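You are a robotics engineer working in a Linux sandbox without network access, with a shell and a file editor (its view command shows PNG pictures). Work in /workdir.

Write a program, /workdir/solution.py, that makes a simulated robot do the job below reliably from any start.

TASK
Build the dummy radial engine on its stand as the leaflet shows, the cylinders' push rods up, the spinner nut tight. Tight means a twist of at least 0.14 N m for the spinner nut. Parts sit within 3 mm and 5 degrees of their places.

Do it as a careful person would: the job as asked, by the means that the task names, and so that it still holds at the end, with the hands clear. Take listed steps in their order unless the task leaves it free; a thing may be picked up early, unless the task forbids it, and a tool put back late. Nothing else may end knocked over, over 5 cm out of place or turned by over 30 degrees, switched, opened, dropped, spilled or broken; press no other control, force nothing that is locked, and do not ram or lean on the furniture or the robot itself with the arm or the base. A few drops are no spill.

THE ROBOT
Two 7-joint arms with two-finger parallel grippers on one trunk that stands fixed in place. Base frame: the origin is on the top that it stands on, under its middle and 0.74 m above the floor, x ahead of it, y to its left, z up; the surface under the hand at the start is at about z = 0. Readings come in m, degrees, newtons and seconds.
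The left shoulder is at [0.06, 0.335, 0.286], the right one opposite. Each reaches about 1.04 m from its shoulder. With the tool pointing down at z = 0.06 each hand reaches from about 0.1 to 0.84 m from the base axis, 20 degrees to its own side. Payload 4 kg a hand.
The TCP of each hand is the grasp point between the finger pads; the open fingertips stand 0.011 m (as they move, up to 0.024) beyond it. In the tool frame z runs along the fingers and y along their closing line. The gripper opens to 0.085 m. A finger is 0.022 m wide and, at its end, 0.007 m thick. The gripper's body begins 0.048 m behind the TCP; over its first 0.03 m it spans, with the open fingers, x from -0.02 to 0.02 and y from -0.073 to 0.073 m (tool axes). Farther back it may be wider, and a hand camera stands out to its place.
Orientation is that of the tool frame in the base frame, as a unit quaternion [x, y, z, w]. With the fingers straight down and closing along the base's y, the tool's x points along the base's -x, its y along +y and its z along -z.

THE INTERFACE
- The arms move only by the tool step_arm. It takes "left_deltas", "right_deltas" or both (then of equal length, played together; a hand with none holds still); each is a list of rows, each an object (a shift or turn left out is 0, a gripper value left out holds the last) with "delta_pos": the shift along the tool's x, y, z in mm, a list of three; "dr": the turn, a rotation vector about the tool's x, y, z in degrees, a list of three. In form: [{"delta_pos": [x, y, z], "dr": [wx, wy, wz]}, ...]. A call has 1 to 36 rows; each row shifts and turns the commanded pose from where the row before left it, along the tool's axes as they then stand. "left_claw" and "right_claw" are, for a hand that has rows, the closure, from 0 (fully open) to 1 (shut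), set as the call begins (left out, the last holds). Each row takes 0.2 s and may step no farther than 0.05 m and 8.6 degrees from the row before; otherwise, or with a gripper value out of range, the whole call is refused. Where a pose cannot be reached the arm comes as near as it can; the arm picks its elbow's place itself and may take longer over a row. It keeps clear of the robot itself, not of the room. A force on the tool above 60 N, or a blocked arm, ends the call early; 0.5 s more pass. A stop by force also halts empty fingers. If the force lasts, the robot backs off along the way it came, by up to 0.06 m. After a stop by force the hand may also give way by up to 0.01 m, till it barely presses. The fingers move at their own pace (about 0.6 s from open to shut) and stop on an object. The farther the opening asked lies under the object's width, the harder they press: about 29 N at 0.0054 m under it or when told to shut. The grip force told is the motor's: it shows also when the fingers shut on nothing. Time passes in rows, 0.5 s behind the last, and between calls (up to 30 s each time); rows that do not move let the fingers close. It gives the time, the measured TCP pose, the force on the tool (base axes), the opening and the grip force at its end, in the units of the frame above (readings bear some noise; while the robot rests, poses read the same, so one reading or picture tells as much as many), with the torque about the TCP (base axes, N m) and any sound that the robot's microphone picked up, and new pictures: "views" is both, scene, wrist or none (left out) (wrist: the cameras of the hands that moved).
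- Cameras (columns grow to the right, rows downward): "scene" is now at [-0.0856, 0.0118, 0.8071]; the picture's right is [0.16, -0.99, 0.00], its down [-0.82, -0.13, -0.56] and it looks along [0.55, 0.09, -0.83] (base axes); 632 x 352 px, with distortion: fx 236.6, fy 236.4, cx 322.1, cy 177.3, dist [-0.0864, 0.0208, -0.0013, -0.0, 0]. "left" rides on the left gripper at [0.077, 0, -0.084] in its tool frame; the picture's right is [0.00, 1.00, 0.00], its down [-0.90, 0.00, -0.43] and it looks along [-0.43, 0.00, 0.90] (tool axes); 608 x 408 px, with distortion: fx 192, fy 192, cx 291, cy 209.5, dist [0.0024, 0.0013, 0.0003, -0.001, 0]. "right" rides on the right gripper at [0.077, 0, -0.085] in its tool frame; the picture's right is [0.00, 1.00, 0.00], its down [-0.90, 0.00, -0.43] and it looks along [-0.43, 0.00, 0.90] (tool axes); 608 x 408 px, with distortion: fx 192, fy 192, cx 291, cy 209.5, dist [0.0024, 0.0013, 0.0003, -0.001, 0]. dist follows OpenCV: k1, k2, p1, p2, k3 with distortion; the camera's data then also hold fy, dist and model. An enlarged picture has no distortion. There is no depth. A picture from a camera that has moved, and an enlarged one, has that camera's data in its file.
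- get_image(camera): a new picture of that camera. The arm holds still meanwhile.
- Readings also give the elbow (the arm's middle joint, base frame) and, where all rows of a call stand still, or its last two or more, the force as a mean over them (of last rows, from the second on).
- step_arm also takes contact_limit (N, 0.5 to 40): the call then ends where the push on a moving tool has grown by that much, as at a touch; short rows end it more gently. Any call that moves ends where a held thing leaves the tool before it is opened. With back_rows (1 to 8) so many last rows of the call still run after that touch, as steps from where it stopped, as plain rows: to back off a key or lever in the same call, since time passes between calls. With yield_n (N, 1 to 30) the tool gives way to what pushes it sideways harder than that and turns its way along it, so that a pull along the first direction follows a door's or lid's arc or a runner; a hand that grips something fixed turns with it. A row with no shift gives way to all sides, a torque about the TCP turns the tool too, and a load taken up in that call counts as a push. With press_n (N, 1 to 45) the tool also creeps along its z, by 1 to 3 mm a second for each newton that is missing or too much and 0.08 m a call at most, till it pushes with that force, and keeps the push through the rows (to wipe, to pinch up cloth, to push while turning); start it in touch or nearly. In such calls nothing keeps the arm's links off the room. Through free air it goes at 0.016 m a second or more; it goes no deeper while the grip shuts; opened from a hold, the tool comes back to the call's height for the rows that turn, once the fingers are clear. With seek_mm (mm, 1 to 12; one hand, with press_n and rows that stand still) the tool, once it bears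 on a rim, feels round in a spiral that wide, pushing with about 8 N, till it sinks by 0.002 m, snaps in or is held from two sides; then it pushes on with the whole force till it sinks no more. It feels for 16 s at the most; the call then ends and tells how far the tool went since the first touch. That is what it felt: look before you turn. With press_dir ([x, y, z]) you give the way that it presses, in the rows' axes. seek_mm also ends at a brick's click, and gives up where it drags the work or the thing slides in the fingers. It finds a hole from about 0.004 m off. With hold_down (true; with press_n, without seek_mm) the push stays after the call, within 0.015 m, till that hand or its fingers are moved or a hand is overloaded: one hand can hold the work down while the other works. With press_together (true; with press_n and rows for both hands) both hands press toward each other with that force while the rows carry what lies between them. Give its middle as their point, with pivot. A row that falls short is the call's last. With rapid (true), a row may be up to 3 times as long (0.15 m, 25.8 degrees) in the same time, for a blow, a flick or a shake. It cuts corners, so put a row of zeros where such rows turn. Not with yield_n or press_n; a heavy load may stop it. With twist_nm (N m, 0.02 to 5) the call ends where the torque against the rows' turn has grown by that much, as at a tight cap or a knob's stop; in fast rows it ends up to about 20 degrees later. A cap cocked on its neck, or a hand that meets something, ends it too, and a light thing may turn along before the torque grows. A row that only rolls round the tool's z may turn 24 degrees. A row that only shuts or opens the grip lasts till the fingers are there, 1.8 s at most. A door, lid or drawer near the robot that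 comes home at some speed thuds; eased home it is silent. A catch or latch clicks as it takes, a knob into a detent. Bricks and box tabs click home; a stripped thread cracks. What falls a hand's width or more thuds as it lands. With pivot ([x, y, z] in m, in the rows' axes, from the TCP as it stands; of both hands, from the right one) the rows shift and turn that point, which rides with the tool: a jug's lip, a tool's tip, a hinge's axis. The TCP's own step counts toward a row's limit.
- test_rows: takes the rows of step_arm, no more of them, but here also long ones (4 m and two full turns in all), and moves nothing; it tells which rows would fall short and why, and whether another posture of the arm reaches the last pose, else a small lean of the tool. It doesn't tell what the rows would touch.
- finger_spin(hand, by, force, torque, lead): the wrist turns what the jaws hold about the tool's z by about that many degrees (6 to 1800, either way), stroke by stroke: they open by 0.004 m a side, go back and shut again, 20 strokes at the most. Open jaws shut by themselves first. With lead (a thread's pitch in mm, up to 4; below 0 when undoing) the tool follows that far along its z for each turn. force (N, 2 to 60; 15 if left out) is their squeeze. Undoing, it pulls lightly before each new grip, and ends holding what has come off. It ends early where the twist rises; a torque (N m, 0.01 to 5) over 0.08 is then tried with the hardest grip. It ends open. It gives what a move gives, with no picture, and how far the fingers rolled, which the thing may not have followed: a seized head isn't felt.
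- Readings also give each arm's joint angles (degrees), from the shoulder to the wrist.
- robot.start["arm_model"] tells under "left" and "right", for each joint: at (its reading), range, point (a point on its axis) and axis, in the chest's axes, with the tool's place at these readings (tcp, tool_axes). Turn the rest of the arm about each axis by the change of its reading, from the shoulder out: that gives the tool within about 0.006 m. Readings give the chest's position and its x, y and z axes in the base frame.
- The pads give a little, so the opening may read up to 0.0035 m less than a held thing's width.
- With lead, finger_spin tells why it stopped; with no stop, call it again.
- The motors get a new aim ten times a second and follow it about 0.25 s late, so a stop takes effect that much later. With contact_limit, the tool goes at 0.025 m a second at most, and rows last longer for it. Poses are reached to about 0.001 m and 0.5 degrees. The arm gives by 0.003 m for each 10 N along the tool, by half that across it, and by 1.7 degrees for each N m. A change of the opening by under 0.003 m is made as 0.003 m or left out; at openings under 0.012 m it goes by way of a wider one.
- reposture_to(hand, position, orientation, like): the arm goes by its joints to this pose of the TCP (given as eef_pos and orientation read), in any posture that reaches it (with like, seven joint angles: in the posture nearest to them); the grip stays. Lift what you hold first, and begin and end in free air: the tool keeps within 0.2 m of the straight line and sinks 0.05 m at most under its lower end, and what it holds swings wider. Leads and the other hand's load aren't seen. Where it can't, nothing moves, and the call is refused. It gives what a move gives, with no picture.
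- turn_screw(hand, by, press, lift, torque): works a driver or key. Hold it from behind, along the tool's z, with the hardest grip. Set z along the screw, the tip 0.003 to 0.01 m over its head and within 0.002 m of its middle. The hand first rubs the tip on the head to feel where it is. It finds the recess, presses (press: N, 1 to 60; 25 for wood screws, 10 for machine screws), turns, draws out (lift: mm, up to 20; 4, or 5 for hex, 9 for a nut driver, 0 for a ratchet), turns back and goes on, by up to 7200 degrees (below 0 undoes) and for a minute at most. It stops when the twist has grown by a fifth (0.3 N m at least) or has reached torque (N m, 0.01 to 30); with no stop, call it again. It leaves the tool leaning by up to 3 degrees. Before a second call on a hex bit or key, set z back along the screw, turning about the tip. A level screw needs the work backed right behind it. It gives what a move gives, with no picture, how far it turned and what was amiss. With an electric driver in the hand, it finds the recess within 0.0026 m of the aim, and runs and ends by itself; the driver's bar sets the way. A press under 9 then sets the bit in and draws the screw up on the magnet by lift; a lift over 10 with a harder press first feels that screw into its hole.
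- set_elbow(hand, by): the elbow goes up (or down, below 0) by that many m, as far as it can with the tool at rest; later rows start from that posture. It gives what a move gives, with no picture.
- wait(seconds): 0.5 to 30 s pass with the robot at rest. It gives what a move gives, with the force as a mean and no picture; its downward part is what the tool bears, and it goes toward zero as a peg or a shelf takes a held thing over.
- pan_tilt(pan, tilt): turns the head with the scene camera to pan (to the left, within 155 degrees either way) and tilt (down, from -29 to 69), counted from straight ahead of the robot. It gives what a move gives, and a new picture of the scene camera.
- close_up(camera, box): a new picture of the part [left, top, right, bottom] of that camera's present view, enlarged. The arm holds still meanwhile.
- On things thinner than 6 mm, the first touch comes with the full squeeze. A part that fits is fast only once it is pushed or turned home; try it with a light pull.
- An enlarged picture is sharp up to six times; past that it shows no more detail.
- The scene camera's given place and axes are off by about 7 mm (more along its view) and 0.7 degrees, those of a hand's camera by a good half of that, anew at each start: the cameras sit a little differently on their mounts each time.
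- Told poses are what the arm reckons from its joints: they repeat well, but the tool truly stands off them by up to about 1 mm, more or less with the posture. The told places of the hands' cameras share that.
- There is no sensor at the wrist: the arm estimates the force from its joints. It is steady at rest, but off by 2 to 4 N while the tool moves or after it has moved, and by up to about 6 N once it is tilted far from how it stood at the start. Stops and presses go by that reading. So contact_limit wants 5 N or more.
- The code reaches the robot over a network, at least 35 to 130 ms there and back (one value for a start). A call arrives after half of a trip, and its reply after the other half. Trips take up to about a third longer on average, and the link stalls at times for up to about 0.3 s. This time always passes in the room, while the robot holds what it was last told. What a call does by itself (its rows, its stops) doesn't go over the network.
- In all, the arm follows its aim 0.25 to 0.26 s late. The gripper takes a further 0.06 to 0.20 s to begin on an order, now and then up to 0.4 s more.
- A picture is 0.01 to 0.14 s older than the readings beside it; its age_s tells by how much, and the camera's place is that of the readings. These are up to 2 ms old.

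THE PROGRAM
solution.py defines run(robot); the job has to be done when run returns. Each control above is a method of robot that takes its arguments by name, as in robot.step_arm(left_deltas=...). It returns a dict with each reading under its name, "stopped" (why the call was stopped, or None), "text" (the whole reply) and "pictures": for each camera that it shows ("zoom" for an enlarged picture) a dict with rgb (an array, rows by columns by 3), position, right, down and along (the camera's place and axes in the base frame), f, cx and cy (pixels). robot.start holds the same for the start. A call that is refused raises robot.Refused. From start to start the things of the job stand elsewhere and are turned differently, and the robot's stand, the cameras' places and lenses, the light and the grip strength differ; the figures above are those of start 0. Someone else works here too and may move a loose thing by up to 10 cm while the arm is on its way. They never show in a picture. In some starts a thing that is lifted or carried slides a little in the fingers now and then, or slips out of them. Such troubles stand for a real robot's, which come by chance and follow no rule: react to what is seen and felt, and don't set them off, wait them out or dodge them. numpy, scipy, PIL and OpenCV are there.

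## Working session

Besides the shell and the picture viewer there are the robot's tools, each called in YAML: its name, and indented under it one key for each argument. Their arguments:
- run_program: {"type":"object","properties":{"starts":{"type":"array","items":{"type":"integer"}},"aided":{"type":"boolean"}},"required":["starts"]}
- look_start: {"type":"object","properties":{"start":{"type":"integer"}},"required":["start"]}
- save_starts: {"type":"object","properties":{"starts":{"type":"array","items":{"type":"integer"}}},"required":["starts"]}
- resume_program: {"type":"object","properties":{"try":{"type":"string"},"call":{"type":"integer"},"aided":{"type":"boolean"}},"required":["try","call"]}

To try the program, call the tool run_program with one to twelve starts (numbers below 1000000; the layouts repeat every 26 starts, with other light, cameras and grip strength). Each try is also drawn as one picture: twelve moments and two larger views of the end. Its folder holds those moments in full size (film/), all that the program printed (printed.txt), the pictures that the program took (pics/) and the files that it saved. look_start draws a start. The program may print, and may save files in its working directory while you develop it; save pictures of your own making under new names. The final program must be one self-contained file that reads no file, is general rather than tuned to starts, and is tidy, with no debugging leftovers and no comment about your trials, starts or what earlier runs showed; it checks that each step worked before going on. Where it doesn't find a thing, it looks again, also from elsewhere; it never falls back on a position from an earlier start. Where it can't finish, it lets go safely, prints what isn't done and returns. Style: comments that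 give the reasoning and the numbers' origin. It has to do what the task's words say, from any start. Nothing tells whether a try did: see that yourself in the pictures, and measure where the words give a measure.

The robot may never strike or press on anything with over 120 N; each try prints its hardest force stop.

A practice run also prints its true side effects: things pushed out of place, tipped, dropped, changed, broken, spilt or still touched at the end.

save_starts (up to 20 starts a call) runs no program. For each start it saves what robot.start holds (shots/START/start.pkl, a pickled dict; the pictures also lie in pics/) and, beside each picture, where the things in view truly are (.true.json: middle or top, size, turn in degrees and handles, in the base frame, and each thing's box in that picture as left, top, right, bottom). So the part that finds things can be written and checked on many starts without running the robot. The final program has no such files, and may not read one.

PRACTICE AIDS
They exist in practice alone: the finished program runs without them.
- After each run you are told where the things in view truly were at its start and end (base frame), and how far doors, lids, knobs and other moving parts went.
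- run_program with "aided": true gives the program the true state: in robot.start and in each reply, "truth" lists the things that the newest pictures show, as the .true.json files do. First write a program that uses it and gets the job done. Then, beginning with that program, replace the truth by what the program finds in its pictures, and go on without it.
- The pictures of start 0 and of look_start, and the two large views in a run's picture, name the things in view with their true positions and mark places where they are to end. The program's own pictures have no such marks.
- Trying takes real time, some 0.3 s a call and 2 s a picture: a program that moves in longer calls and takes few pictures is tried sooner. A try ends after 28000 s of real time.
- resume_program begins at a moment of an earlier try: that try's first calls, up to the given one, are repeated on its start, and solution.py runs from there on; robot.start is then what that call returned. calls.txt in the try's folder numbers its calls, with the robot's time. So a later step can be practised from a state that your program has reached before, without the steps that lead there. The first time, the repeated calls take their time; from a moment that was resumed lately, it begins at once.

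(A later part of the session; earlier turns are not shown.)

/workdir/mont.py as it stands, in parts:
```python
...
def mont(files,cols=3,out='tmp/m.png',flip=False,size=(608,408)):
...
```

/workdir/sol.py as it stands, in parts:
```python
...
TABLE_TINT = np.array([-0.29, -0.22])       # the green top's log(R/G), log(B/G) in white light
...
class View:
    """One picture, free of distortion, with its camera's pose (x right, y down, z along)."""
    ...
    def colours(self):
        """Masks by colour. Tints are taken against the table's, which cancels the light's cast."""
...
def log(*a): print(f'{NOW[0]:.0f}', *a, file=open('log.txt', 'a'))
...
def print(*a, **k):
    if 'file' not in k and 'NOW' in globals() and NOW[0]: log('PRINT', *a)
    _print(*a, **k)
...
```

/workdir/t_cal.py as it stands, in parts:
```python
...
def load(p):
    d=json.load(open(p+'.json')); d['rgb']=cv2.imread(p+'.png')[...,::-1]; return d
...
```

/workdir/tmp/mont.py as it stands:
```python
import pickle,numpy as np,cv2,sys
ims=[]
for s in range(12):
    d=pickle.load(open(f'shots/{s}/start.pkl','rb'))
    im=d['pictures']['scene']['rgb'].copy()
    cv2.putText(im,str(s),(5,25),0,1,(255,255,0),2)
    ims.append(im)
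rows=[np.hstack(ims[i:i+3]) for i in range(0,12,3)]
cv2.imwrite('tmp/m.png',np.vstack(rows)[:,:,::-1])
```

```bash
cd /workdir && cat src/c_view.py dev_common.py build.sh lg.sh edit.py h1.py
```

```text
# ---------------------------------------------------------------- pictures

TABLE_TINT = np.array([-0.29, -0.22])       # the green top's log(R/G), log(B/G) in white light


def matrix_of(picture):
    return np.array([[picture['f'], 0, picture['cx']], [0, picture['f'], picture['cy']], [0, 0, 1]])


class View:
    """One picture, free of distortion, with its camera's pose (x right, y down, z along)."""

    def __init__(self, picture, offset=np.zeros(3), correction=np.eye(4)):
        self.rgb, self.f = np.ascontiguousarray(picture['rgb']), picture['f']
        self.centre = np.array([picture['cx'], picture['cy']])
        if picture.get('dist') is not None:
            self.rgb = cv2.undistort(self.rgb, matrix_of(picture), np.asarray(picture['dist'], float))
        axes = np.column_stack([picture['right'], picture['down'], picture['along']])
        self.told = frame(picture['position'], Rotation.from_matrix(axes).as_matrix())
        self.pose = frame(offset) @ self.told @ correction
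        self.size = np.array(self.rgb.shape[1::-1])
        self.screens = []           # (shape, pose) of things that may stand in front of others
        self.tool = None            # the pose of the hand that carries the camera

    @property
    def eye(self):
        return self.pose[:3, 3]

    def project(self, points):
        local = apply(inv(self.pose), points)
        return local[..., :2] / np.maximum(local[..., 2:], 0.01) * self.f + self.centre

    def on_level(self, pixels, height):
        """Where the pixels' rays meet a level plane."""
        flat = (np.asarray(pixels, float) - self.centre) / self.f
        rays = np.concatenate([flat, np.ones_like(flat[..., :1])], -1) @ self.pose[:3, :3].T
        return self.eye + rays * (height - self.eye[2]) / np.minimum(rays[..., 2:], -1e-3)

    def scale(self, point):
        """Pixels per m at a point."""
        return self.f / max(apply(inv(self.pose), point)[2], 0.01)

    def shows(self, points, margin=0):
        pixels = self.project(points)
        return ((pixels >= margin) & (pixels <= self.size - 1 - margin)).all(-1)

    def frames(self, place, size):
        """Whether a thing of this size is wholly in the picture."""
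        return self.shows(place, (size / 2 + 5 * MM) * self.scale(place))

    def sample(self, image, points):
        """An image's values where points appear; 0 outside the picture."""
        u, v = np.moveaxis(np.clip(self.project(points).round(), 0, self.size - 1).astype(int), -1, 0)
        return image[v, u] * self.shows(points)

    def blank(self):
        return np.zeros(self.rgb.shape[:2], np.uint8)

    def hulls(self, clouds):
        """The mask of the convex hulls of some sets of points."""
        mask = self.blank()
        for points in clouds:
            pixels = np.clip(self.project(points), -4000, 4000).round().astype(np.int32)
            cv2.fillConvexPoly(mask, cv2.convexHull(pixels), 1)
        return mask

    def silhouette(self, shape, pose):
        return self.hulls(apply(pose, solid) for solid in shape.solids)

    def standing_out(self, shape, pose):
        """Where a shape differs from the table. Polished faces that throw the line of sight downward mirror it."""
        if not shape.polished:
            return self.silhouette(shape, pose)
        hull, sight = shape.hulls[0], apply(pose, shape.middle) - self.eye
        normals = hull.equations[:, :3] @ pose[:3, :3].T
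        rise = (sight[2] - 2 * (normals @ sight) * normals[:, 2]) / norm(sight)
        bright = (normals @ sight < 0) & (rise > -0.2)         # what is flatter passes over the table's edge
        return self.hulls([apply(pose, hull.points[hull.simplices[bright].ravel()])] if bright.any() else [])

    def balls(self, centres, radii):
        """The mask of spheres, each drawn as the hull of points on it."""
        ball = lathe((0, -1), (0.7, -0.7), (1, 0), (0.7, 0.7), (0, 1), sides=12) / MM
        return self.hulls(centre + radius * ball for centre, radius in zip(centres, radii)
                          if apply(inv(self.pose), centre)[2] > radius + 0.01)

    # ---- colours

    @cached_property
    def colours(self):
        """Masks by colour. Tints are taken against the table's, which cancels the light's cast."""
        logs = np.log(cv2.GaussianBlur(self.rgb.astype(np.float32), (0, 0), 1.2) + 4)
        tint = logs[..., ::2] - logs[..., 1:2]
        table_tint = TABLE_TINT
        for spread in (0.2, 0.12, 0.08):
            near = norm(tint - table_tint, axis=2) < spread
            if near.mean() > 0.03:
                table_tint = np.median(tint[near], axis=0)
        red, blue = np.moveaxis(tint - table_tint + TABLE_TINT, 2, 0)
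        table = norm(tint - table_tint, axis=2) < 0.15
        if table.any():                     # shadows keep 0.35 of the table's light, fins less
            light = logs[..., 1] - np.median(logs[..., 1][table])
            table &= (light > np.log(0.35)) & (light < np.log(2))
        return {'table': table,
                'grey': ~table & (np.abs(red) < 0.3) & (blue > -0.4) & (blue < 0.3),
                'gold': (blue < -0.75) & (blue < -0.55 - 0.75 * red),
                'wood': (red > 0.2) & (blue < -0.2) & (blue < 0.05 - 0.55 * red) & (blue > -0.55 - 0.75 * red),
                'blue': (blue > 0.35) & (red < -0.3),
                'red': (red > 0.5) & (blue > -0.35)}

    # ---- edges

    @cached_property
    def soft(self):
        """Smoothed, with the darks lifted so that edges in shadow count as well."""
        return cv2.GaussianBlur(np.sqrt(self.rgb.astype(np.float32) * 255), (0, 0), 1.0)

    def expected_edges(self, shape, pose):
        """A shape's visible edge points, their pixels and the edges' normals in the picture."""
        points, tangents = shape.edges_seen(apply(inv(pose), self.eye))
        for screen, where in self.screens:
            free = ~screen.hides(apply(inv(where), self.eye), apply(inv(where) @ pose, points))
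            points, tangents = points[free], tangents[free]
        pixels = self.project(apply(pose, points))
        along = self.project(apply(pose, points + 0.1 * MM * tangents)) - pixels
        return points, pixels, along[:, ::-1] * [-1, 1] / (norm(along, axis=1)[:, None] + 1e-12)

    def nearest_edges(self, pixels, normals, reach):
        """How far along each normal the likeliest edge lies (pixels; nan where there is none)."""
        steps = np.arange(-reach - 1, reach + 1.01, 0.5)
        line = pixels[:, None] + normals[:, None] * steps[:, None]
        aside = normals[:, None, ::-1] * [1, -1]
        profile = sum(cv2.remap(self.soft, (line + k * aside).astype(np.float32), None, cv2.INTER_LINEAR,
                                borderMode=cv2.BORDER_REPLICATE) for k in (-2, 0, 2)) / 3
        slope = norm(profile[:, 2:] - profile[:, :-2], axis=2)
        before, here, after, steps = slope[:, :-2], slope[:, 1:-1], slope[:, 2:], steps[2:-2]
        peaks = (here >= before) & (here > after) & (here > 2)      # grain stays under 2 levels a pixel
        merit = peaks * np.sqrt(here) * np.exp(-(steps / reach) ** 2)
        best = np.arange(len(merit)), merit.argmax(1)
        fine = 0.25 * (before - after)[best] / np.minimum((before - 2 * here + after)[best], -1e-6)
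        return np.where(merit[best] > 0, steps[best[1]] + fine, np.nan)

    def refine(self, shape, pose, leeway, axes=np.eye(4), reaches=(6, 4, 3, 3)):
        """Pull a shape's pose onto the picture's edges; also gives the share of edges that agree.

        leeway: how far it may be off along the x, y, z of axes (mm) and about them (degrees).
        """
        leeway = np.maximum(leeway, 1e-4) * np.repeat([MM, DEG], 3)
        pivot = frame(apply(pose, shape.middle), axes[:3, :3])
        local, step, share = inv(pivot) @ pose, np.zeros(6), 0.0
        for reach in reaches:
            points, pixels, normals = self.expected_edges(shape, pivot @ nudge(step) @ local)
            inside = ((pixels > 2) & (pixels < self.size - 3)).all(1)
            if inside.sum() < 20:
                return pose, 0.0
            points, pixels, normals = apply(local, points[inside]), pixels[inside], normals[inside]
            gap = np.nan_to_num(self.nearest_edges(pixels, normals, reach), nan=1e3)
            slopes = np.column_stack([
                ((self.project(apply(pivot @ nudge(step + 1e-6 * unit), points)) - pixels) * normals).sum(1)
                for unit in np.eye(6)]) / 1e-6
            change = np.zeros(6)
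            for _ in range(4):      # neighbouring points err alike, so each counts for a ninth
                weights = 1 / (1 + ((gap - slopes @ change) / max(1, reach / 3)) ** 2) ** 2 / 9
                change = np.linalg.solve(slopes.T @ (slopes * weights[:, None]) + np.diag(leeway ** -2),
                                         slopes.T @ (weights * gap) - step / leeway ** 2)
            step += change
            share = np.mean(np.abs(gap - slopes @ change) < 1.5)
        return pivot @ nudge(step) @ local, share

    def patch(self, point, radius):
        """The part of the picture around a point, at 0.7 mm a pixel or coarser, which is enough for searching."""
        pixel, half = self.project(point), radius * self.scale(point)
        low = np.clip(pixel - half, 0, self.size - 16).astype(int)
        high = np.clip(pixel + half, low + 16, self.size).astype(int)
        factor = min(1.0, 1 / (0.7 * MM * self.scale(point)))
        patch = View.__new__(View)
        patch.cut = lambda image: cv2.resize(image[low[1]:high[1], low[0]:high[0]], None, fx=factor, fy=factor,
                                             interpolation=cv2.INTER_AREA)
        patch.rgb, patch.f, patch.centre = patch.cut(self.rgb), self.f * factor, (self.centre - low + 0.5) * factor - 0.5
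        patch.pose, patch.screens, patch.size = self.pose, self.screens, np.array(patch.rgb.shape[1::-1])
        return patch

    @cached_property
    def edge_maps(self):
        """For eight directions of the normal: how well each pixel passes for such an edge."""
        dx, dy = (cv2.Sobel(self.soft, cv2.CV_32F, k, 1 - k) / 8 for k in (1, 0))
        whole = (dx ** 2 + dy ** 2).sum(2) + 1e-6
        maps = []
        for a in np.arange(8) * np.pi / 8:
            across = ((dx * np.cos(a) + dy * np.sin(a)) ** 2).sum(2)
            maps.append((across / whole) ** 2 * np.sqrt(whole) / (np.sqrt(whole) + 6))
        return np.array(maps, np.float32)

    def search(self, shape, poses, reach, mask=None, keep=3):
        """Slide each pose level by up to reach; the best few as (merit, pose), best first.

        The merit is the edges' mean response and, with a mask, how much more of the silhouette
        it fills than of a band around it.
        """
        middle = apply(poses[0], shape.middle)
        patch = self.patch(middle, 1.3 * (shape.radius + reach) + 5 * MM)
        span = int(reach * patch.scale(middle)) + 1
        band = max(2, int(3 * MM * patch.scale(middle)))
        maps = np.pad(patch.edge_maps, ((0, 0), (span, span), (span, span)))
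        windows = np.lib.stride_tricks.sliding_window_view(maps, (2 * span + 1,) * 2, axis=(1, 2))
        if mask is not None:
            mask = np.pad(patch.cut(mask.astype(np.float32)), span)
        found = []
        for pose in poses:
            _, pixels, normals = patch.expected_edges(shape, pose)
            inside = ((pixels >= 0) & (pixels <= patch.size - 1)).all(1)
            if inside.sum() < max(20, len(inside) / 3):
                continue
            some = np.flatnonzero(inside)[::max(1, inside.sum() // 150)]
            u, v = pixels[some].round().astype(int).T
            bins = np.round(np.arctan2(normals[some, 1], normals[some, 0]) * 8 / np.pi).astype(int) % 8
            merit = windows[bins, v, u].mean(0)
            if mask is not None and (body := patch.standing_out(shape, pose)).any():
                grown = cv2.dilate(body, np.ones((2 * band + 1,) * 2, np.uint8))
                x, y, w, h = cv2.boundingRect(grown)
                weights = body / body.sum() - (grown - body) / max(1, (grown - body).sum())
                merit = merit + cv2.matchTemplate(mask[y:y + h + 2 * span, x:x + w + 2 * span],
                                                  weights[y:y + h, x:x + w].astype(np.float32), cv2.TM_CCORR)
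            row, column = np.unravel_index(merit.argmax(), merit.shape)
            middle = apply(pose, shape.middle)
            moved = patch.on_level(patch.project(middle) + [column - span, row - span], middle[2])
            found.append((float(merit.max()), frame(moved - middle) @ pose))
        return sorted(found, key=lambda item: -item[0])[:keep]

# ---- DEV
import pickle, json
np.set_printoptions(suppress=True, linewidth=160)
COUNT = [0]
def show(view, items, tag, scale=2):
    im = cv2.resize(view.rgb[..., ::-1], None, fx=scale, fy=scale, interpolation=cv2.INTER_CUBIC)
    for k, (shape, pose) in enumerate(items):
        _, px, _ = view.expected_edges(shape, pose)
        for u, v in (px + 0.5) * scale - 0.5:
            cv2.circle(im, (int(round(u * 16)), int(round(v * 16))), 14, [(0, 255, 255), (255, 0, 255), (255, 255, 0)][k % 3], -1, cv2.LINE_AA, 4)
    COUNT[0] += 1
    cv2.imwrite(f'v{COUNT[0]:03d}_{tag}.jpg', im)
def fmt(p):
    s = step_of(p); return f'[{(s[:3]/MM).round(2)} {(s[3:]/DEG).round(2)}]'
def st(arm, tag=''):
    r = arm.cell.reading
    log(f'{tag} z={arm.pose[2,3]/MM:.1f} off={fmt(inv(arm.aim)@arm.pose)} F={arm.force} w={arm.opening/MM:.1f} stop={r["stopped"]}')
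def room1():
    return Room(shift(.4506, .2067, .043) @ about('z', -90), shift(.474, -.072, 0) @ about('z', 7) @ shift(y=.0965),
                about('z', 180), [(-1.2, -0.44), (0.3, 0.45)])
def log(*a): print(f'{NOW[0]:.0f}', *a, file=open('log.txt', 'a'))
NOW = [0]; TRUTH = []
MOUNT0 = frame((.077, 0, -.085), Rotation.from_matrix(np.array([[0, 1, 0], [-.9026, 0, -.4305], [-.4305, 0, .9026]]).T).as_matrix())
def log_bias(arm, view):
    T = view.tool
    open('bias.txt', 'a').write(f'{arm.side} {arm.aim[:3,3].round(3)} cam-aim {((T-arm.aim)[:3,3]/MM).round(2)} read-aim {((arm.pose-arm.aim)[:3,3]/MM).round(2)} rot {(step_of(inv(arm.aim)@T)[3:]/DEG).round(2)}\n')
NAMES = dict(zip(('finned cylinder', 'crankcase cover', 'ignition ring', 'drive hub', 'wooden propeller', 'propeller washer', 'spinner nut'), list(dict.fromkeys(STEPS))))
def true_things(k):
    import glob
    T = {}
    for f in glob.glob(f'/workdir/shots/{k % 26}/pics/*.true.json'):
        for t in json.load(open(f))['things']: T[(t['name'], tuple(t['centre']))] = t
    out = []
    for t in T.values():
        kind = NAMES.get(t['name'])
        if kind:
            p = about('z', t['yaw']) @ kind.rests[0]
            out.append(Thing(kind, frame(np.r_[t['centre'][:2] - apply(p, kind.shape.middle)[:2], 0]) @ p))
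    return out, [t for t in T.values() if t['name'] == 'leaflet'][0]

def keep(tag, name, view, pose, **more):
    COUNT[0] += 1
    pickle.dump(dict(tag=tag, name=name, png=cv2.imencode('.png', view.rgb)[1], f=view.f, centre=view.centre, pose=view.pose, tool=getattr(view, 'tool', None),
                     screens=[(s.solids, p) for s, p in view.screens], guess=pose, **more), open(f'k{COUNT[0]:03d}_{tag}.pkl', 'wb'))
def kept(path):
    d = pickle.load(open(path, 'rb')); P = d['pose']
    v = View(dict(rgb=cv2.imdecode(d['png'], 1), f=d['f'], cx=d['centre'][0], cy=d['centre'][1], position=P[:3, 3], right=P[:3, 0], down=P[:3, 1], along=P[:3, 2]))
    v.tool, v.screens = d['tool'], [(Shape(s), p) for s, p in d['screens']]
    d['kind'] = {k.name: k for k in STEPS}.get(d['name'])
    return v, d
def resumed(robot, k):
    now = robot.start
    class Fake: start = {**pickle.load(open(f'/workdir/shots/{k}/start.pkl', 'rb')), **{a: b for a, b in now.items() if a != 'pictures'}}
    cell = Cell(Fake); cell.robot = robot
    return cell
def extra(r):
    return {k: v for k, v in r.items() if not k.startswith(('left_', 'right_', 'chest', 'head', 'text', 'pictures'))}
def six(a): return nudge(np.array(a) * np.repeat([MM, DEG], 3))
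RIVALS = []

SHARES = []
def log_share(s): SHARES.append(float(round(s, 2)))
def log_bias(arm, view): pass
def truth_near(kind, p):
    c = [t for t in TRUTH if kind is None or NAMES.get(t['name']) is kind]
    if not c: return ''
    t = min(c, key=lambda t: norm(np.array(t['centre']) - p))
    return f"truth {t['name'][:8]} d={((p - t['centre']) / MM).round(1)} yaw {t['yaw']} tilt {t['tilt']}"
def log_survey(bench, view, open_table, queue):
    im = view.rgb[..., ::-1].copy(); im[~open_table] //= 2
    for t in bench.things:
        for u in view.expected_edges(t.kind.shape, t.pose)[1][::3]: cv2.circle(im, tuple(np.clip(u, -999, 999).round().astype(int)), 0, (255, 255, 0), -1)
    for p, s in queue: cv2.circle(im, tuple(view.project(p).round().astype(int)), int(s * view.scale(p) / 2) + 3, (0, 255, 255), 1)
    COUNT[0] += 1; cv2.imwrite(f'v{COUNT[0]:03d}_survey.jpg', im); log('survey', COUNT[0], len(queue))
def log_found(view, blob, thing, hint=None):
    keep('found', thing.kind.name if thing else None, view, thing.pose if thing else None, blob=cv2.imencode('.png', blob.astype(np.uint8))[1], truth=list(TRUTH), hint=hint and (hint.kind.name, hint.pose, hint.sure))
    at = thing.middle if thing else view.on_level(np.argwhere(blob).mean(0)[::-1], .012)
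    log('found', COUNT[0], thing and f'{thing.kind.name} yaw {heading(thing.pose[:3, 0]):.0f} up {thing.pose[2,2]:.2f} m {thing.merit:.2f}', at.round(3), RIVALS, truth_near(None, at))
def log_plan(p): log('PLAN', p.thing.kind.name, p.arm.side, p.thing.middle.round(3), 'span', round(p.grasp.span/MM), 'leans', np.round(p.grasp.leans), 'play', p.play, 'cost', round(p.cost), 'fetch' * p.fetch, 'drawn' * (len(p.way) > 3))
def log_held(arm, view, expected, pose, merit):
    keep('held', arm.load.name, view, expected, truth=list(TRUTH), fit=pose)
    log('held', COUNT[0], arm.load.name, round(merit, 2), fmt(inv(view.tool @ frame(arm.held[:3, 3])) @ pose @ frame(rotation=arm.held[:3, :3].T)), f'w={arm.opening/MM:.1f}', truth_near(arm.load, apply(pose, arm.load.shape.middle)))
def log_fitted(view, part, pose, share):
    show(view, [(part.kind.shape, pose)], 'fitted', 1)
    log('FITTED', COUNT[0], part.kind.name, round(share, 2), fmt(inv(part.pose) @ pose), truth_near(part.kind, part.middle))
_call = Cell.call
def call(self, tool, **a):
    r = _call(self, tool, **a); NOW[0] = r.get('t', NOW[0])
    if NOW[0] > 1350: raise RuntimeError('dev cutoff')
    if r.get('truth') and r.get('pictures'): TRUTH[:] = r['truth']['things'] if isinstance(r['truth'], dict) else r['truth']
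    if r.get('stopped') and 'contact_limit' not in a or 'sound' in r and r['sound']: log('!', tool, r.get('stopped'), r.get('sound'), [(a.aim[:3, 3].round(3), a.pose[:3, 3].round(3), round(a.opening, 3), a.load.name) for a in self.arms if a.load])
    return r
Cell.call = call
_print = print
def print(*a, **k):
    if 'file' not in k and 'NOW' in globals() and NOW[0]: log('PRINT', *a)
    _print(*a, **k)
# ---- snapshots
import sys, io
CALLS = [0]
_consts = lambda: {**{'K' + k.name: k for k in STEPS}, **{'S' + k.name: k.shape for k in STEPS}, 'PEG': PEG, 'STAND': STAND}
class _P(pickle.Pickler):
    def persistent_id(self, o):
        if o is ROBOT[0]: return 'robot'
        if isinstance(o, (Kind, Shape)): return next((n for n, v in _consts().items() if v is o), None)
        if isinstance(o, (Job, Cell, Arm, Head, Bench, Planner, Room, Thing, Plan, Grasp, Chain)): return None
    def reducer_override(self, o):
        if isinstance(o, type) and o.__name__ in ('Job', 'Cell', 'Arm', 'Head', 'Bench', 'Planner', 'Room', 'Thing', 'Plan', 'Grasp', 'Chain', 'Shape'):
            return eval, ('__import__("builtins")._CLS["%s"]' % o.__name__,)
        return NotImplemented
class _U(pickle.Unpickler):
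    def persistent_load(self, n): return ROBOT[0] if n == 'robot' else _consts()[n]
ROBOT = [object()]
def snapshot(job):
    ROBOT[0] = job.cell.robot
    try:
        with open(f's{CALLS[0]:03d}.pkl', 'wb') as f: _P(f).dump(job)
    except Exception as e: log('snapshot failed', repr(e))
def restore(path, robot=None):
    import builtins
    builtins._CLS = globals()
    class Dead: Refused = ValueError
    ROBOT[0] = robot or Dead
    job = _U(open(path, 'rb')).load()
    NOW[0] = job.cell.reading['t']
    if robot: job.cell.reading.update({a: b for a, b in robot.start.items() if a != 'arm_model'})
    return job
_call2 = Cell.call
def call2(self, tool, **a):
    try: r = _call2(self, tool, **a)
    except Setback:
        if tool == 'reposture_to': log('REFUSED', a['hand'], self.reading[a['hand'] + '_joint angles'], np.round(a['like'], 1).tolist(), 'other', self.reading[{'left': 'right', 'right': 'left'}[a['hand']] + '_joint angles'])
        raise
    CALLS[0] += 1
    return r
Cell.call = call2
#!/bin/bash
# usage: build.sh            -> dev build (logs)
#        build.sh hook.py    -> dev build + hook
#        build.sh final      -> final
cat src/*.py dev_common.py > sol.py
if [ "$1" = final ]; then cat src/*.py | grep -v '# DEV$' > solution.py; else cat src/*.py dev_common.py $1 > solution.py; fi
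#!/bin/bash
# lg.sh run from to
awk -v a=${2:-0} -v b=${3:-99999} '$1>=a && $1<=b' runs/$1/log.txt | sed -E "s/\('//g; s/', /:/g; s/\),//g; s/\)\]/]/; s/  +/ /g; s/stop=stopped in row.*/stop=touch/; s/truth //; s/\[ /[/g" | cut -c1-${W:-190}
def sub(path, *pairs):
    s=open('/workdir/src/'+path).read()
    for a,b in zip(pairs[::2],pairs[1::2]):
        if isinstance(a,tuple):
            assert s.count(a[0])==1,(path,a[0],s.count(a[0]))
            i=s.index(a[0]); j=s.index(a[1],i) if a[1] else len(s); s=s[:i]+b+s[j:]
        else:
            assert s.count(a)==1,(path,a,s.count(a))
            s=s.replace(a,b)
    open('/workdir/src/'+path,'w').write(s)
def run(robot):
    cell = resumed(robot, 6); NOW[0] = 1
    cell.room = Room(shift(.45, .207, .043) @ about('z', -90), shift(.43, -.07, 0) @ about('z', -1) @ shift(y=.0965), about('z', 180), [(-1.2, -0.44), (0.3, 0.45)])
    arm = cell.arms[0]
    def go(q):
        T = arm.chain.forward(q[None])[0][0]
        line = arm.chain.forward(np.linspace(arm.posture, q, 30))[0]; way = line[:, :3, 3]
        info = f'to {np.degrees(q).round()} stray {off_segment(way, way[0], way[-1]).max():.3f} sink {min(way[[0,-1],2]) - way[:,2].min():.3f} tilt {np.degrees(np.arccos(-line[[0,-1],2,2])).round()} max {np.degrees(np.arccos(-line[:,2,2])).max():.0f}'
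        try:
            t = cell.reading['t']
            cell.call('reposture_to', hand='left', position=T[:3, 3].tolist(), orientation=Rotation.from_matrix(T[:3, :3]).as_quat().tolist(), like=np.degrees(q).tolist())
            print('OK ', info, np.degrees(arm.posture).round(), round(cell.reading['t'] - t, 1)); return True
        except Setback as e:
            print('REF', info); return False
    a = arm.posture
    b = np.radians([-4., 22., -30., 100., -168., -61., 0])
    for share in (.5, .4, .3, .25, .2, .125):
        if go(a + share * (b - a)): break
    for s in (.3, .4, .45, .5, .55, .6, .75, 1):
        if s > share: go(a + s * (b - a))
```

```bash
cd /workdir && ls runs/020_start41 runs/020_start41/pics; cat runs/020_start41/printed.txt | head -20; cat mont.py; ls; grep -h REFUSED runs/02*/log.txt | head
```

```text
runs/020_start41:
calls.txt
film
film.png
log.txt
pics
printed.txt
solution.py

runs/020_start41/pics:
000_left.json
000_left.png
000_right.json
000_right.png
000_scene.json
000_scene.png
001_scene.json
001_scene.png
002_scene.json
002_scene.png
003_scene.json
003_scene.png
004_scene.json
004_scene.png
005_scene.json
005_scene.png
006_scene.json
006_scene.png
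Nothing is done: the stand is not in sight.
import cv2,numpy as np,sys,glob
def mont(files,cols=3,out='tmp/m.png',flip=False,size=(608,408)):
    L=[]
    for f in files:
        im=cv2.imread(f) if isinstance(f,str) else f
        im=cv2.resize(im,size,interpolation=cv2.INTER_AREA)
        if flip: im=im[::-1,::-1].copy()
        if isinstance(f,str): cv2.putText(im,f.split('/')[-1][:-4],(3,14),0,.5,(0,255,255),1)
        L.append(im)
    while len(L)%cols: L.append(L[0]*0)
    cv2.imwrite(out,np.vstack([np.hstack(L[i:i+cols]) for i in range(0,len(L),cols)]))
if __name__=='__main__':
    mont(sys.argv[2:],int(sys.argv[1]))
build.sh
dev_a.py
dev_b.py
dev_c.py
dev_common.py
dev_d.py
dev_e.py
dims.py
edit.py
h1.py
kin.py
lg.sh
lib0.py
mkset.py
mont.py
ov.py
ovk.py
pics
pt.py
runs
shapes0.py
shots
showbad.py
sol.py
solution.py
src
start0
t_cal.py
t_held.py
t_id.py
t_id2.py
t_id3.py
t_kin.py
t_mount.py
t_nut.py
t_plan.py
t_room.py
tmp
vis0.py
1 REFUSED left [9.9, 50.6, -16.0, 67.5, 13.8, 63.8, 84.3] [3.0, 36.3, -23.0, 83.8, -77.1, 1.4, 42.2] other [7.4, -0.2, 7.4, 90.2, 0.1, 20.1, 131.9]
```

```bash
cd /workdir && python mont.py 3 runs/020_start41/pics/00?_scene.png runs/020_start41/pics/000_left.png runs/020_start41/pics/000_right.png; cat t_room.py
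```

```text
import pickle, time, sys
from sol import *
from mont import mont
ims=[]
for k in range(26):
    class R:
        Refused=ValueError
        start=pickle.load(open(f'shots/{k}/start.pkl','rb'))
    cell=Cell(R); v=View(R.start['pictures']['scene']); t=time.time()
    try: room=survey_room(cell,[v])
    except Setback as e: print(k,e); continue
    _,lf=true_things(k)
    TL=frame(np.r_[lf['centre'][:2],0])@about('z',lf['yaw']+180)@shift(y=.0965)
    print(k,round(time.time()-t,1),room.stand[:2,3].round(3),round(heading(room.table[:3,0]),1),room.bounds.round(2).tolist(),'leaf err',fmt(inv(TL)@room.leaflet), [round(a.chain.points[1]@room.table[:3,1],2) for a in cell.arms])
    im=v.rgb[...,::-1].copy()
    im[cell.robot_in(v)]//=2
    for P,c in((room.leaflet,(0,255,255)),(TL,(255,0,255))):
        for u in v.expected_edges(LEAFLET,P)[1]: cv2.circle(im,tuple(u.round().astype(int)),1,c,-1)
    for y in room.bounds[:,1]:
        for u in v.project(apply(room.table,[[x,y,0] for x in np.arange(*room.bounds[:,0],.02)])): cv2.circle(im,tuple(np.clip(u,-999,999).round().astype(int)),1,(255,255,0),-1)
    for u in v.expected_edges(STAND,room.stand)[1][::3]: cv2.circle(im,tuple(u.round().astype(int)),0,(0,255,255),-1)
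    cv2.putText(im,str(k),(5,30),0,1,(0,255,255),2); ims.append(im)
mont(ims[:12],3,'tmp/m1.png',size=(632,352)); mont(ims[12:24],3,'tmp/m2.png',size=(632,352))
```

View /workdir/tmp/m.png

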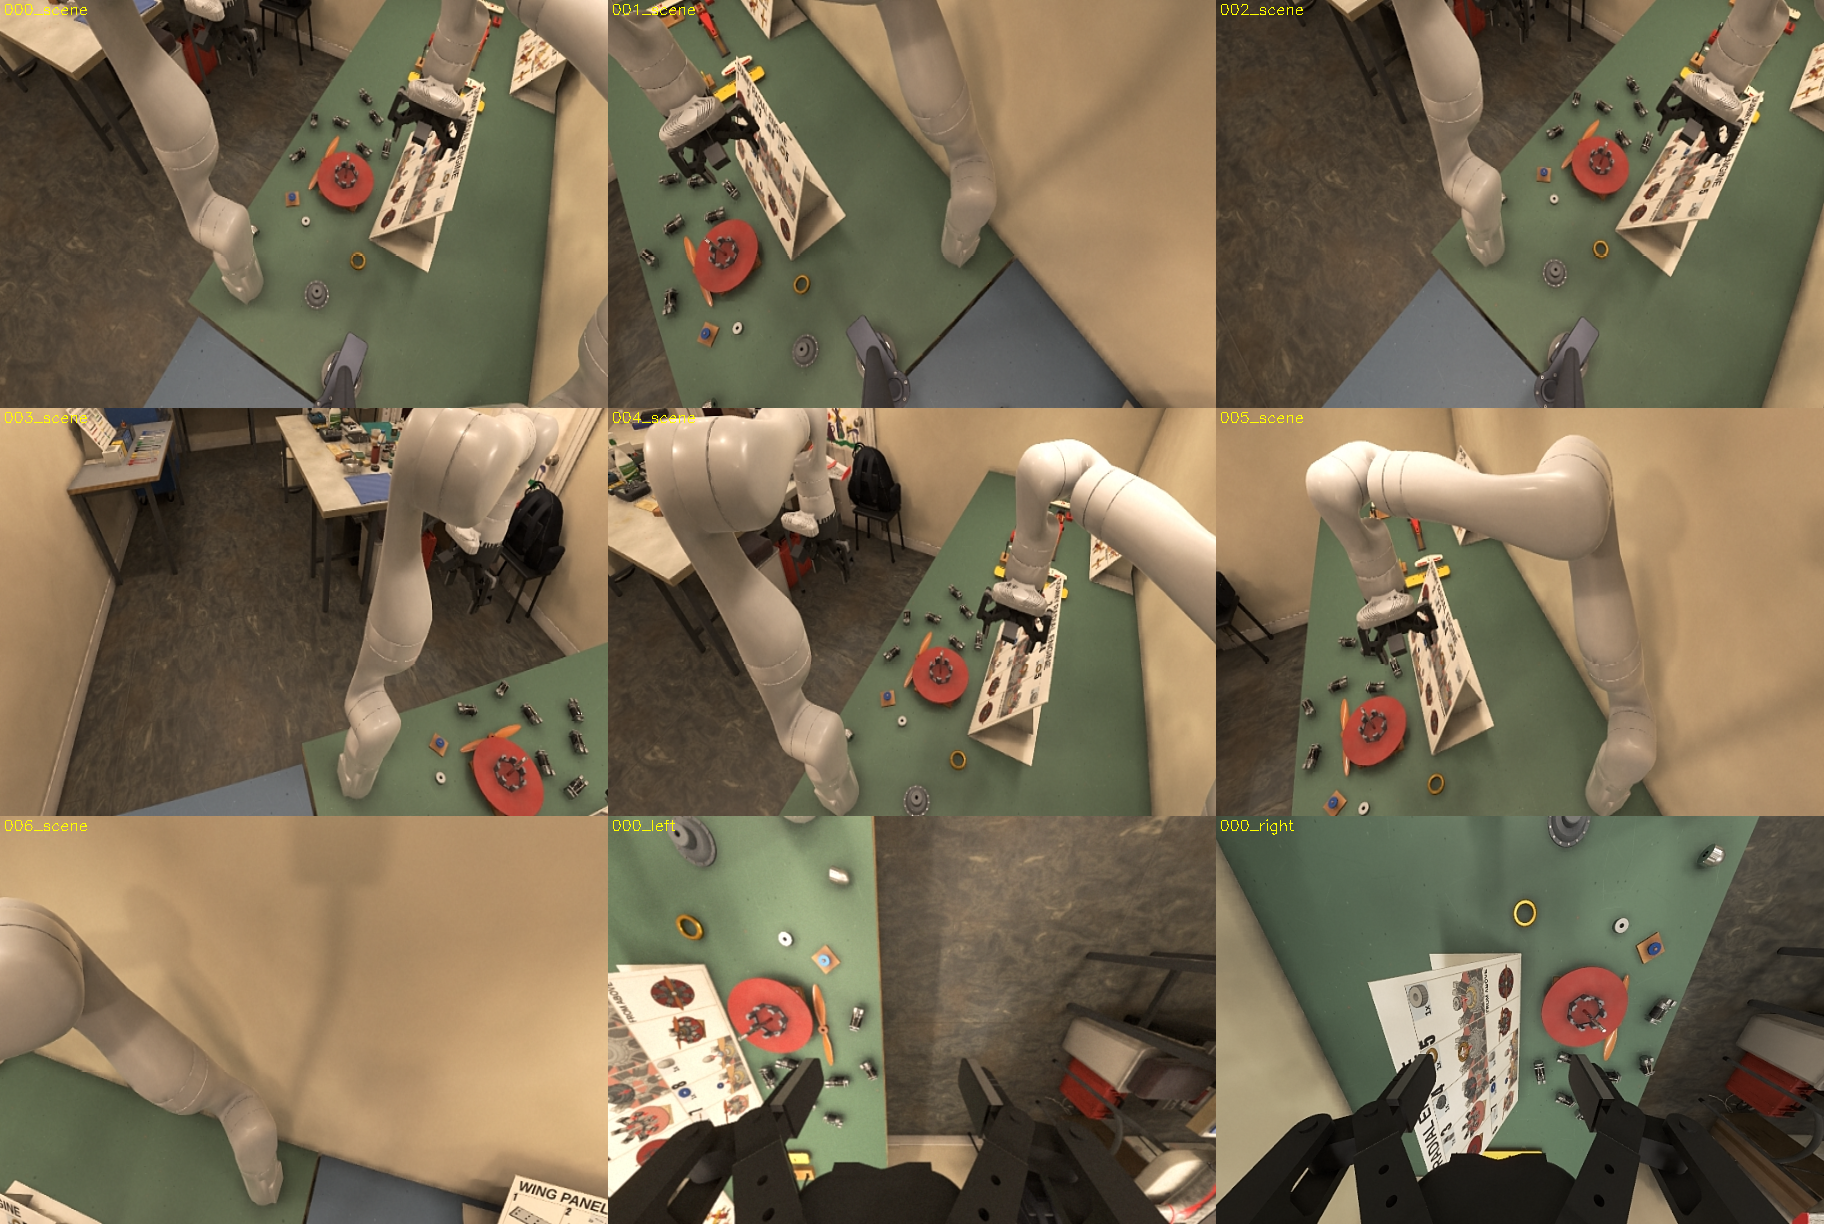

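```bash
cd /workdir && cat > t_room2.py <<'EOF'
import sys, json, glob
from sol import *
from mont import mont
def pic(f):
    d=json.load(open(f[:-4]+'.json')); d['rgb']=cv2.imread(f)[...,::-1]
    return d
run=sys.argv[1]
ims=[]
fs=sorted(glob.glob(f'runs/{run}/pics/00?_scene.png'))
print(json.load(open(fs[0][:-4]+'.json')))
for f in fs[:6]:
    d=pic(f); d.setdefault('f',d.get('fx')); v=View(d)
    im=v.rgb[...,::-1].copy(); im[v.colours['table']]=(0,255,0); im[v.colours['red']]=(0,0,255); ims.append(im)
    l=np.log(v.rgb.astype(float)+4); t=l[...,::2]-l[...,1:2]; print(np.median(t[v.colours['table']],0))
mont(ims,3,size=(632,352))
EOF
python t_room2.py 020_start41
```

```text
{'position': [-0.096, 0.035, 0.8044], 'right': [0.4805, -0.877, 0.0], 'down': [-0.7458, -0.4087, -0.526], 'along': [0.4613, 0.2528, -0.8505], 'f': 301.2, 'cx': 322.1, 'cy': 177.3, 'fy': 301.0, 'dist': [-0.0864, 0.0208, -0.0013, -0.0, 0], 'model': 'radial', 'age_s': 0.082}
[nan nan]
[nan nan]
[nan nan]
[-0.37112127 -0.16919009]
[nan nan]
[nan nan]
numpy/_core/fromnumeric.py:3860: RuntimeWarning: Mean of empty slice.
  return _methods._mean(a, axis=axis, dtype=dtype,
numpy/_core/_methods.py:136: RuntimeWarning: invalid value encountered in divide
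  ret = um.true_divide(
```

View /workdir/tmp/m.png

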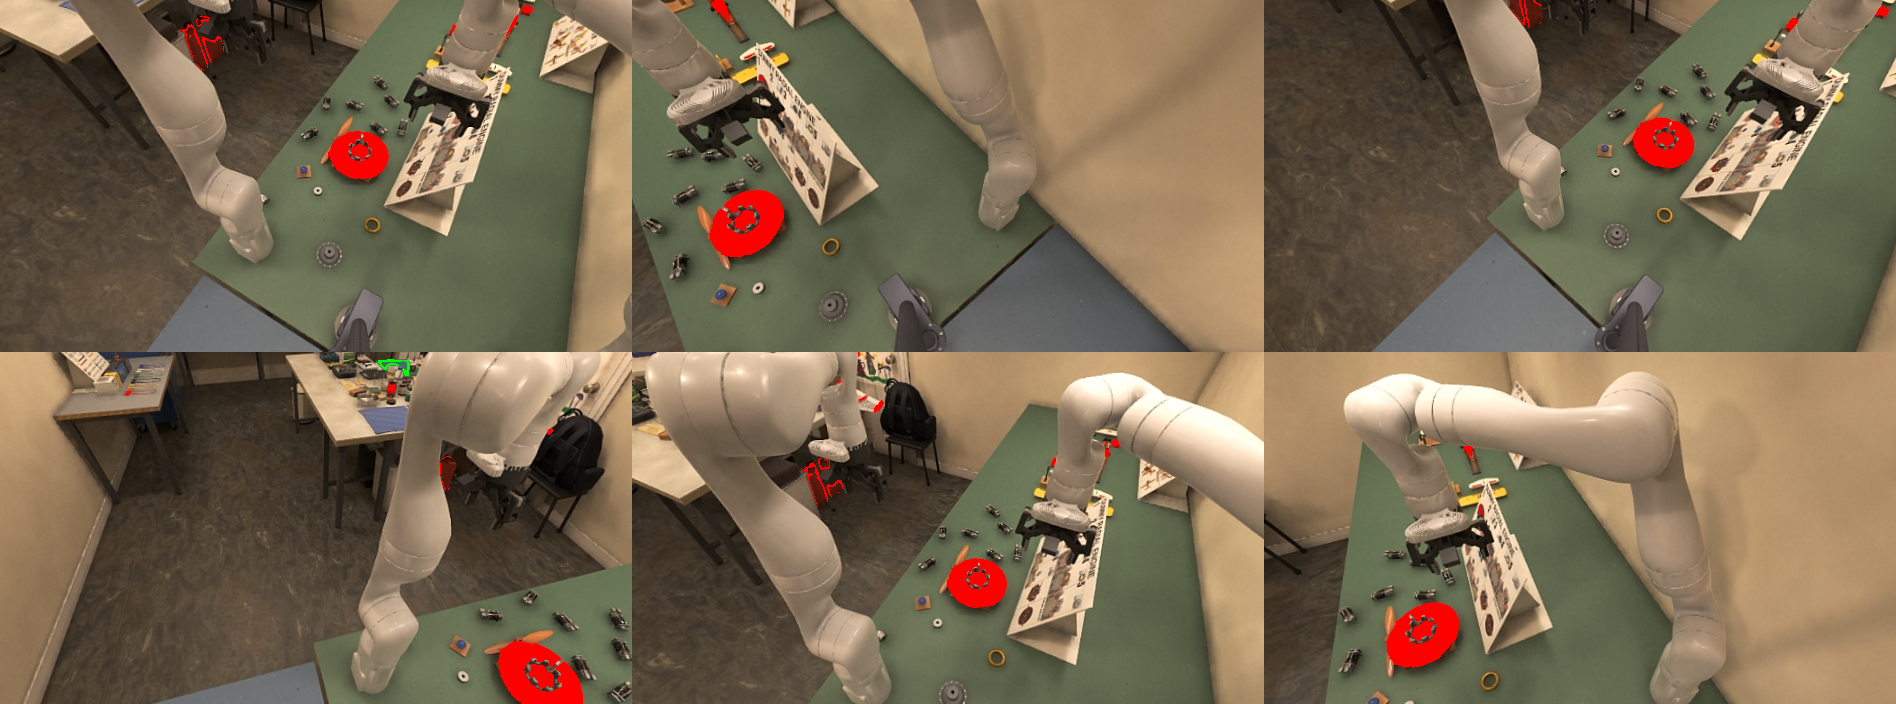

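save_starts:
  starts: [41,101,102,103,104,105,106,107,108,109,110,111,112,113,114,115,116,117,118,119]

```text
shots/41: start.pkl, pics/000_scene.true.json, pics/000_right.true.json, pics/000_left.true.json
shots/101: start.pkl, pics/000_scene.true.json, pics/000_right.true.json, pics/000_left.true.json
shots/102: start.pkl, pics/000_scene.true.json, pics/000_right.true.json, pics/000_left.true.json
shots/103: start.pkl, pics/000_scene.true.json, pics/000_right.true.json, pics/000_left.true.json
shots/104: start.pkl, pics/000_scene.true.json, pics/000_right.true.json, pics/000_left.true.json
shots/105: start.pkl, pics/000_scene.true.json, pics/000_right.true.json, pics/000_left.true.json
shots/106: start.pkl, pics/000_scene.true.json, pics/000_right.true.json, pics/000_left.true.json
shots/107: start.pkl, pics/000_scene.true.json, pics/000_right.true.json, pics/000_left.true.json
shots/108: start.pkl, pics/000_scene.true.json, pics/000_right.true.json, pics/000_left.true.json
shots/109: start.pkl, pics/000_scene.true.json, pics/000_right.true.json, pics/000_left.true.json
shots/110: start.pkl, pics/000_scene.true.json, pics/000_right.true.json, pics/000_left.true.json
shots/111: start.pkl, pics/000_scene.true.json, pics/000_right.true.json, pics/000_left.true.json
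shots/112: start.pkl, pics/000_scene.true.json, pics/000_right.true.json, pics/000_left.true.json
shots/113: start.pkl, pics/000_scene.true.json, pics/000_right.true.json, pics/000_left.true.json
shots/114: start.pkl, pics/000_scene.true.json, pics/000_right.true.json, pics/000_left.true.json
shots/115: start.pkl, pics/000_scene.true.json, pics/000_right.true.json, pics/000_left.true.json
shots/116: start.pkl, pics/000_scene.true.json, pics/000_right.true.json, pics/000_left.true.json
shots/117: start.pkl, pics/000_scene.true.json, pics/000_right.true.json, pics/000_left.true.json
shots/118: start.pkl, pics/000_scene.true.json, pics/000_right.true.json, pics/000_left.true.json
shots/119: start.pkl, pics/000_scene.true.json, pics/000_right.true.json, pics/000_left.true.json
```

save_starts:
  starts: [120,121,122,123,124,125,126,127,128,129,130,131,132,133,134,135,136,137,138,139]

```text
shots/120: start.pkl, pics/000_scene.true.json, pics/000_right.true.json, pics/000_left.true.json
shots/121: start.pkl, pics/000_scene.true.json, pics/000_right.true.json, pics/000_left.true.json
shots/122: start.pkl, pics/000_scene.true.json, pics/000_right.true.json, pics/000_left.true.json
shots/123: start.pkl, pics/000_scene.true.json, pics/000_right.true.json, pics/000_left.true.json
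shots/124: start.pkl, pics/000_scene.true.json, pics/000_right.true.json, pics/000_left.true.json
shots/125: start.pkl, pics/000_scene.true.json, pics/000_right.true.json, pics/000_left.true.json
shots/126: start.pkl, pics/000_scene.true.json, pics/000_right.true.json, pics/000_left.true.json
shots/127: start.pkl, pics/000_scene.true.json, pics/000_right.true.json, pics/000_left.true.json
shots/128: start.pkl, pics/000_scene.true.json, pics/000_right.true.json, pics/000_left.true.json
shots/129: start.pkl, pics/000_scene.true.json, pics/000_right.true.json, pics/000_left.true.json
shots/130: start.pkl, pics/000_scene.true.json, pics/000_right.true.json, pics/000_left.true.json
shots/131: start.pkl, pics/000_scene.true.json, pics/000_right.true.json, pics/000_left.true.json
shots/132: start.pkl, pics/000_scene.true.json, pics/000_right.true.json, pics/000_left.true.json
shots/133: start.pkl, pics/000_scene.true.json, pics/000_right.true.json, pics/000_left.true.json
shots/134: start.pkl, pics/000_scene.true.json, pics/000_right.true.json, pics/000_left.true.json
shots/135: start.pkl, pics/000_scene.true.json, pics/000_right.true.json, pics/000_left.true.json
shots/136: start.pkl, pics/000_scene.true.json, pics/000_right.true.json, pics/000_left.true.json
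shots/137: start.pkl, pics/000_scene.true.json, pics/000_right.true.json, pics/000_left.true.json
shots/138: start.pkl, pics/000_scene.true.json, pics/000_right.true.json, pics/000_left.true.json
shots/139: start.pkl, pics/000_scene.true.json, pics/000_right.true.json, pics/000_left.true.json
```

save_starts:
  starts: [140,141,142,143,144,145,146,147,148,149,150,151,152,153,154,155,156,157,158,159]

```text
shots/140: start.pkl, pics/000_scene.true.json, pics/000_right.true.json, pics/000_left.true.json
shots/141: start.pkl, pics/000_scene.true.json, pics/000_right.true.json, pics/000_left.true.json
shots/142: start.pkl, pics/000_scene.true.json, pics/000_right.true.json, pics/000_left.true.json
shots/143: start.pkl, pics/000_scene.true.json, pics/000_right.true.json, pics/000_left.true.json
shots/144: start.pkl, pics/000_scene.true.json, pics/000_right.true.json, pics/000_left.true.json
shots/145: start.pkl, pics/000_scene.true.json, pics/000_right.true.json, pics/000_left.true.json
shots/146: start.pkl, pics/000_scene.true.json, pics/000_right.true.json, pics/000_left.true.json
shots/147: start.pkl, pics/000_scene.true.json, pics/000_right.true.json, pics/000_left.true.json
shots/148: start.pkl, pics/000_scene.true.json, pics/000_right.true.json, pics/000_left.true.json
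shots/149: start.pkl, pics/000_scene.true.json, pics/000_right.true.json, pics/000_left.true.json
shots/150: start.pkl, pics/000_scene.true.json, pics/000_right.true.json, pics/000_left.true.json
shots/151: start.pkl, pics/000_scene.true.json, pics/000_right.true.json, pics/000_left.true.json
shots/152: start.pkl, pics/000_scene.true.json, pics/000_right.true.json, pics/000_left.true.json
shots/153: start.pkl, pics/000_scene.true.json, pics/000_right.true.json, pics/000_left.true.json
shots/154: start.pkl, pics/000_scene.true.json, pics/000_right.true.json, pics/000_left.true.json
shots/155: start.pkl, pics/000_scene.true.json, pics/000_right.true.json, pics/000_left.true.json
shots/156: start.pkl, pics/000_scene.true.json, pics/000_right.true.json, pics/000_left.true.json
shots/157: start.pkl, pics/000_scene.true.json, pics/000_right.true.json, pics/000_left.true.json
shots/158: start.pkl, pics/000_scene.true.json, pics/000_right.true.json, pics/000_left.true.json
shots/159: start.pkl, pics/000_scene.true.json, pics/000_right.true.json, pics/000_left.true.json
```

```bash
cd /workdir && cat > t_tint.py <<'EOF'
import glob, pickle
from sol import *
import matplotlib; matplotlib.use('Agg')
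EOF
python t_tint.py 2>&1 | tail -1
cat > t_tint.py <<'EOF'
import glob, pickle
from sol import *
rows=[]; H=np.zeros((400,400))
for d in sorted(glob.glob('shots/*'),key=lambda s:int(s[6:])):
    S=pickle.load(open(d+'/start.pkl','rb'))
    for cam in 'scene','left','right':
        rgb=S['pictures'][cam]['rgb']
        logs=np.log(cv2.GaussianBlur(rgb.astype(np.float32),(0,0),1.2)+4); t=(logs[...,::2]-logs[...,1:2]).reshape(-1,2)
        h=np.histogram2d(t[:,0],t[:,1],400,[[-1,1],[-1,1]])[0]; H+=h
        g=t[(t.sum(1)<-.33)&(np.abs(t[:,0]-t[:,1])<1)]
        m=np.median(g,0)
        for s in .15,.1: m=np.median(t[norm(t-m,axis=1)<s],0)
        near=norm(t-m,axis=1)<.1
        lum=np.exp(logs[...,1].ravel()[near])
        rows.append((int(d[6:]),['scene','left','right'].index(cam),*m,near.mean(),np.median(lum),np.std(t[near,0]),np.std(t[near,1])))
R=np.array(rows); np.save('tmp/tints.npy',R)
for c in range(3):
    r=R[R[:,1]==c]; print(c,np.percentile(r[:,2:],[0,5,50,95,100],axis=0).round(2).T.tolist())
d=norm(R[:,2:4]-TABLE_TINT,axis=1)
print(R[np.argsort(-d)[:12]].round(2))
im=cv2.applyColorMap((np.log(H+1)/np.log(H.max())*255).astype(np.uint8),cv2.COLORMAP_JET); im=cv2.resize(im,None,fx=2,fy=2)
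for r in R: cv2.circle(im,(int((r[3]+1)*400),int((r[2]+1)*400)),2,[(255,255,255),(0,0,0),(0,0,0)][int(r[1])],-1)
cv2.line(im,(400,0),(400,800),(255,255,255)); cv2.line(im,(0,400),(800,400),(255,255,255))
cv2.imwrite('tmp/m.png',im)
EOF
python t_tint.py
```

```text
ModuleNotFoundError: No module named 'matplotlib'
0 [[-0.25, -0.21, -0.15, -0.1, -0.07], [-0.28, -0.26, -0.21, -0.16, -0.12], [0.2, 0.21, 0.26, 0.32, 0.36], [79.39, 88.66, 110.34, 135.77, 146.38], [0.02, 0.02, 0.02, 0.03, 0.03], [0.01, 0.01, 0.02, 0.02, 0.03]]
1 [[-0.29, -0.23, -0.17, -0.12, -0.06], [-0.29, -0.27, -0.22, -0.16, -0.13], [0.15, 0.2, 0.23, 0.34, 0.41], [98.17, 112.09, 140.42, 170.93, 190.35], [0.02, 0.02, 0.02, 0.03, 0.03], [0.01, 0.01, 0.02, 0.02, 0.03]]
2 [[-0.25, -0.21, -0.16, -0.11, 0.02], [-0.33, -0.27, -0.21, -0.15, -0.13], [0.19, 0.2, 0.28, 0.38, 0.44], [91.4, 101.51, 121.54, 168.54, 202.92], [0.02, 0.02, 0.02, 0.03, 0.03], [0.01, 0.01, 0.02, 0.02, 0.03]]
[[138.     2.     0.02  -0.33   0.35 108.19   0.02   0.01]
 [131.     2.    -0.06  -0.32   0.32 136.5    0.02   0.01]
 [135.     2.    -0.06  -0.3    0.29 103.86   0.02   0.02]
 [149.     1.    -0.06  -0.27   0.25 109.81   0.02   0.02]
 [ 41.     0.    -0.07  -0.28   0.31 109.57   0.02   0.01]
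 [  4.     0.    -0.07  -0.23   0.23 112.72   0.03   0.02]
 [116.     0.    -0.08  -0.26   0.32 111.73   0.02   0.01]
 [134.     0.    -0.08  -0.26   0.25 112.1    0.02   0.02]
 [110.     2.    -0.08  -0.21   0.26 148.12   0.02   0.02]
 [ 41.     1.    -0.1   -0.27   0.21 153.48   0.02   0.01]
 [146.     0.    -0.1   -0.25   0.32 137.89   0.02   0.02]
 [128.     0.    -0.1   -0.24   0.24 136.1    0.03   0.02]]
```

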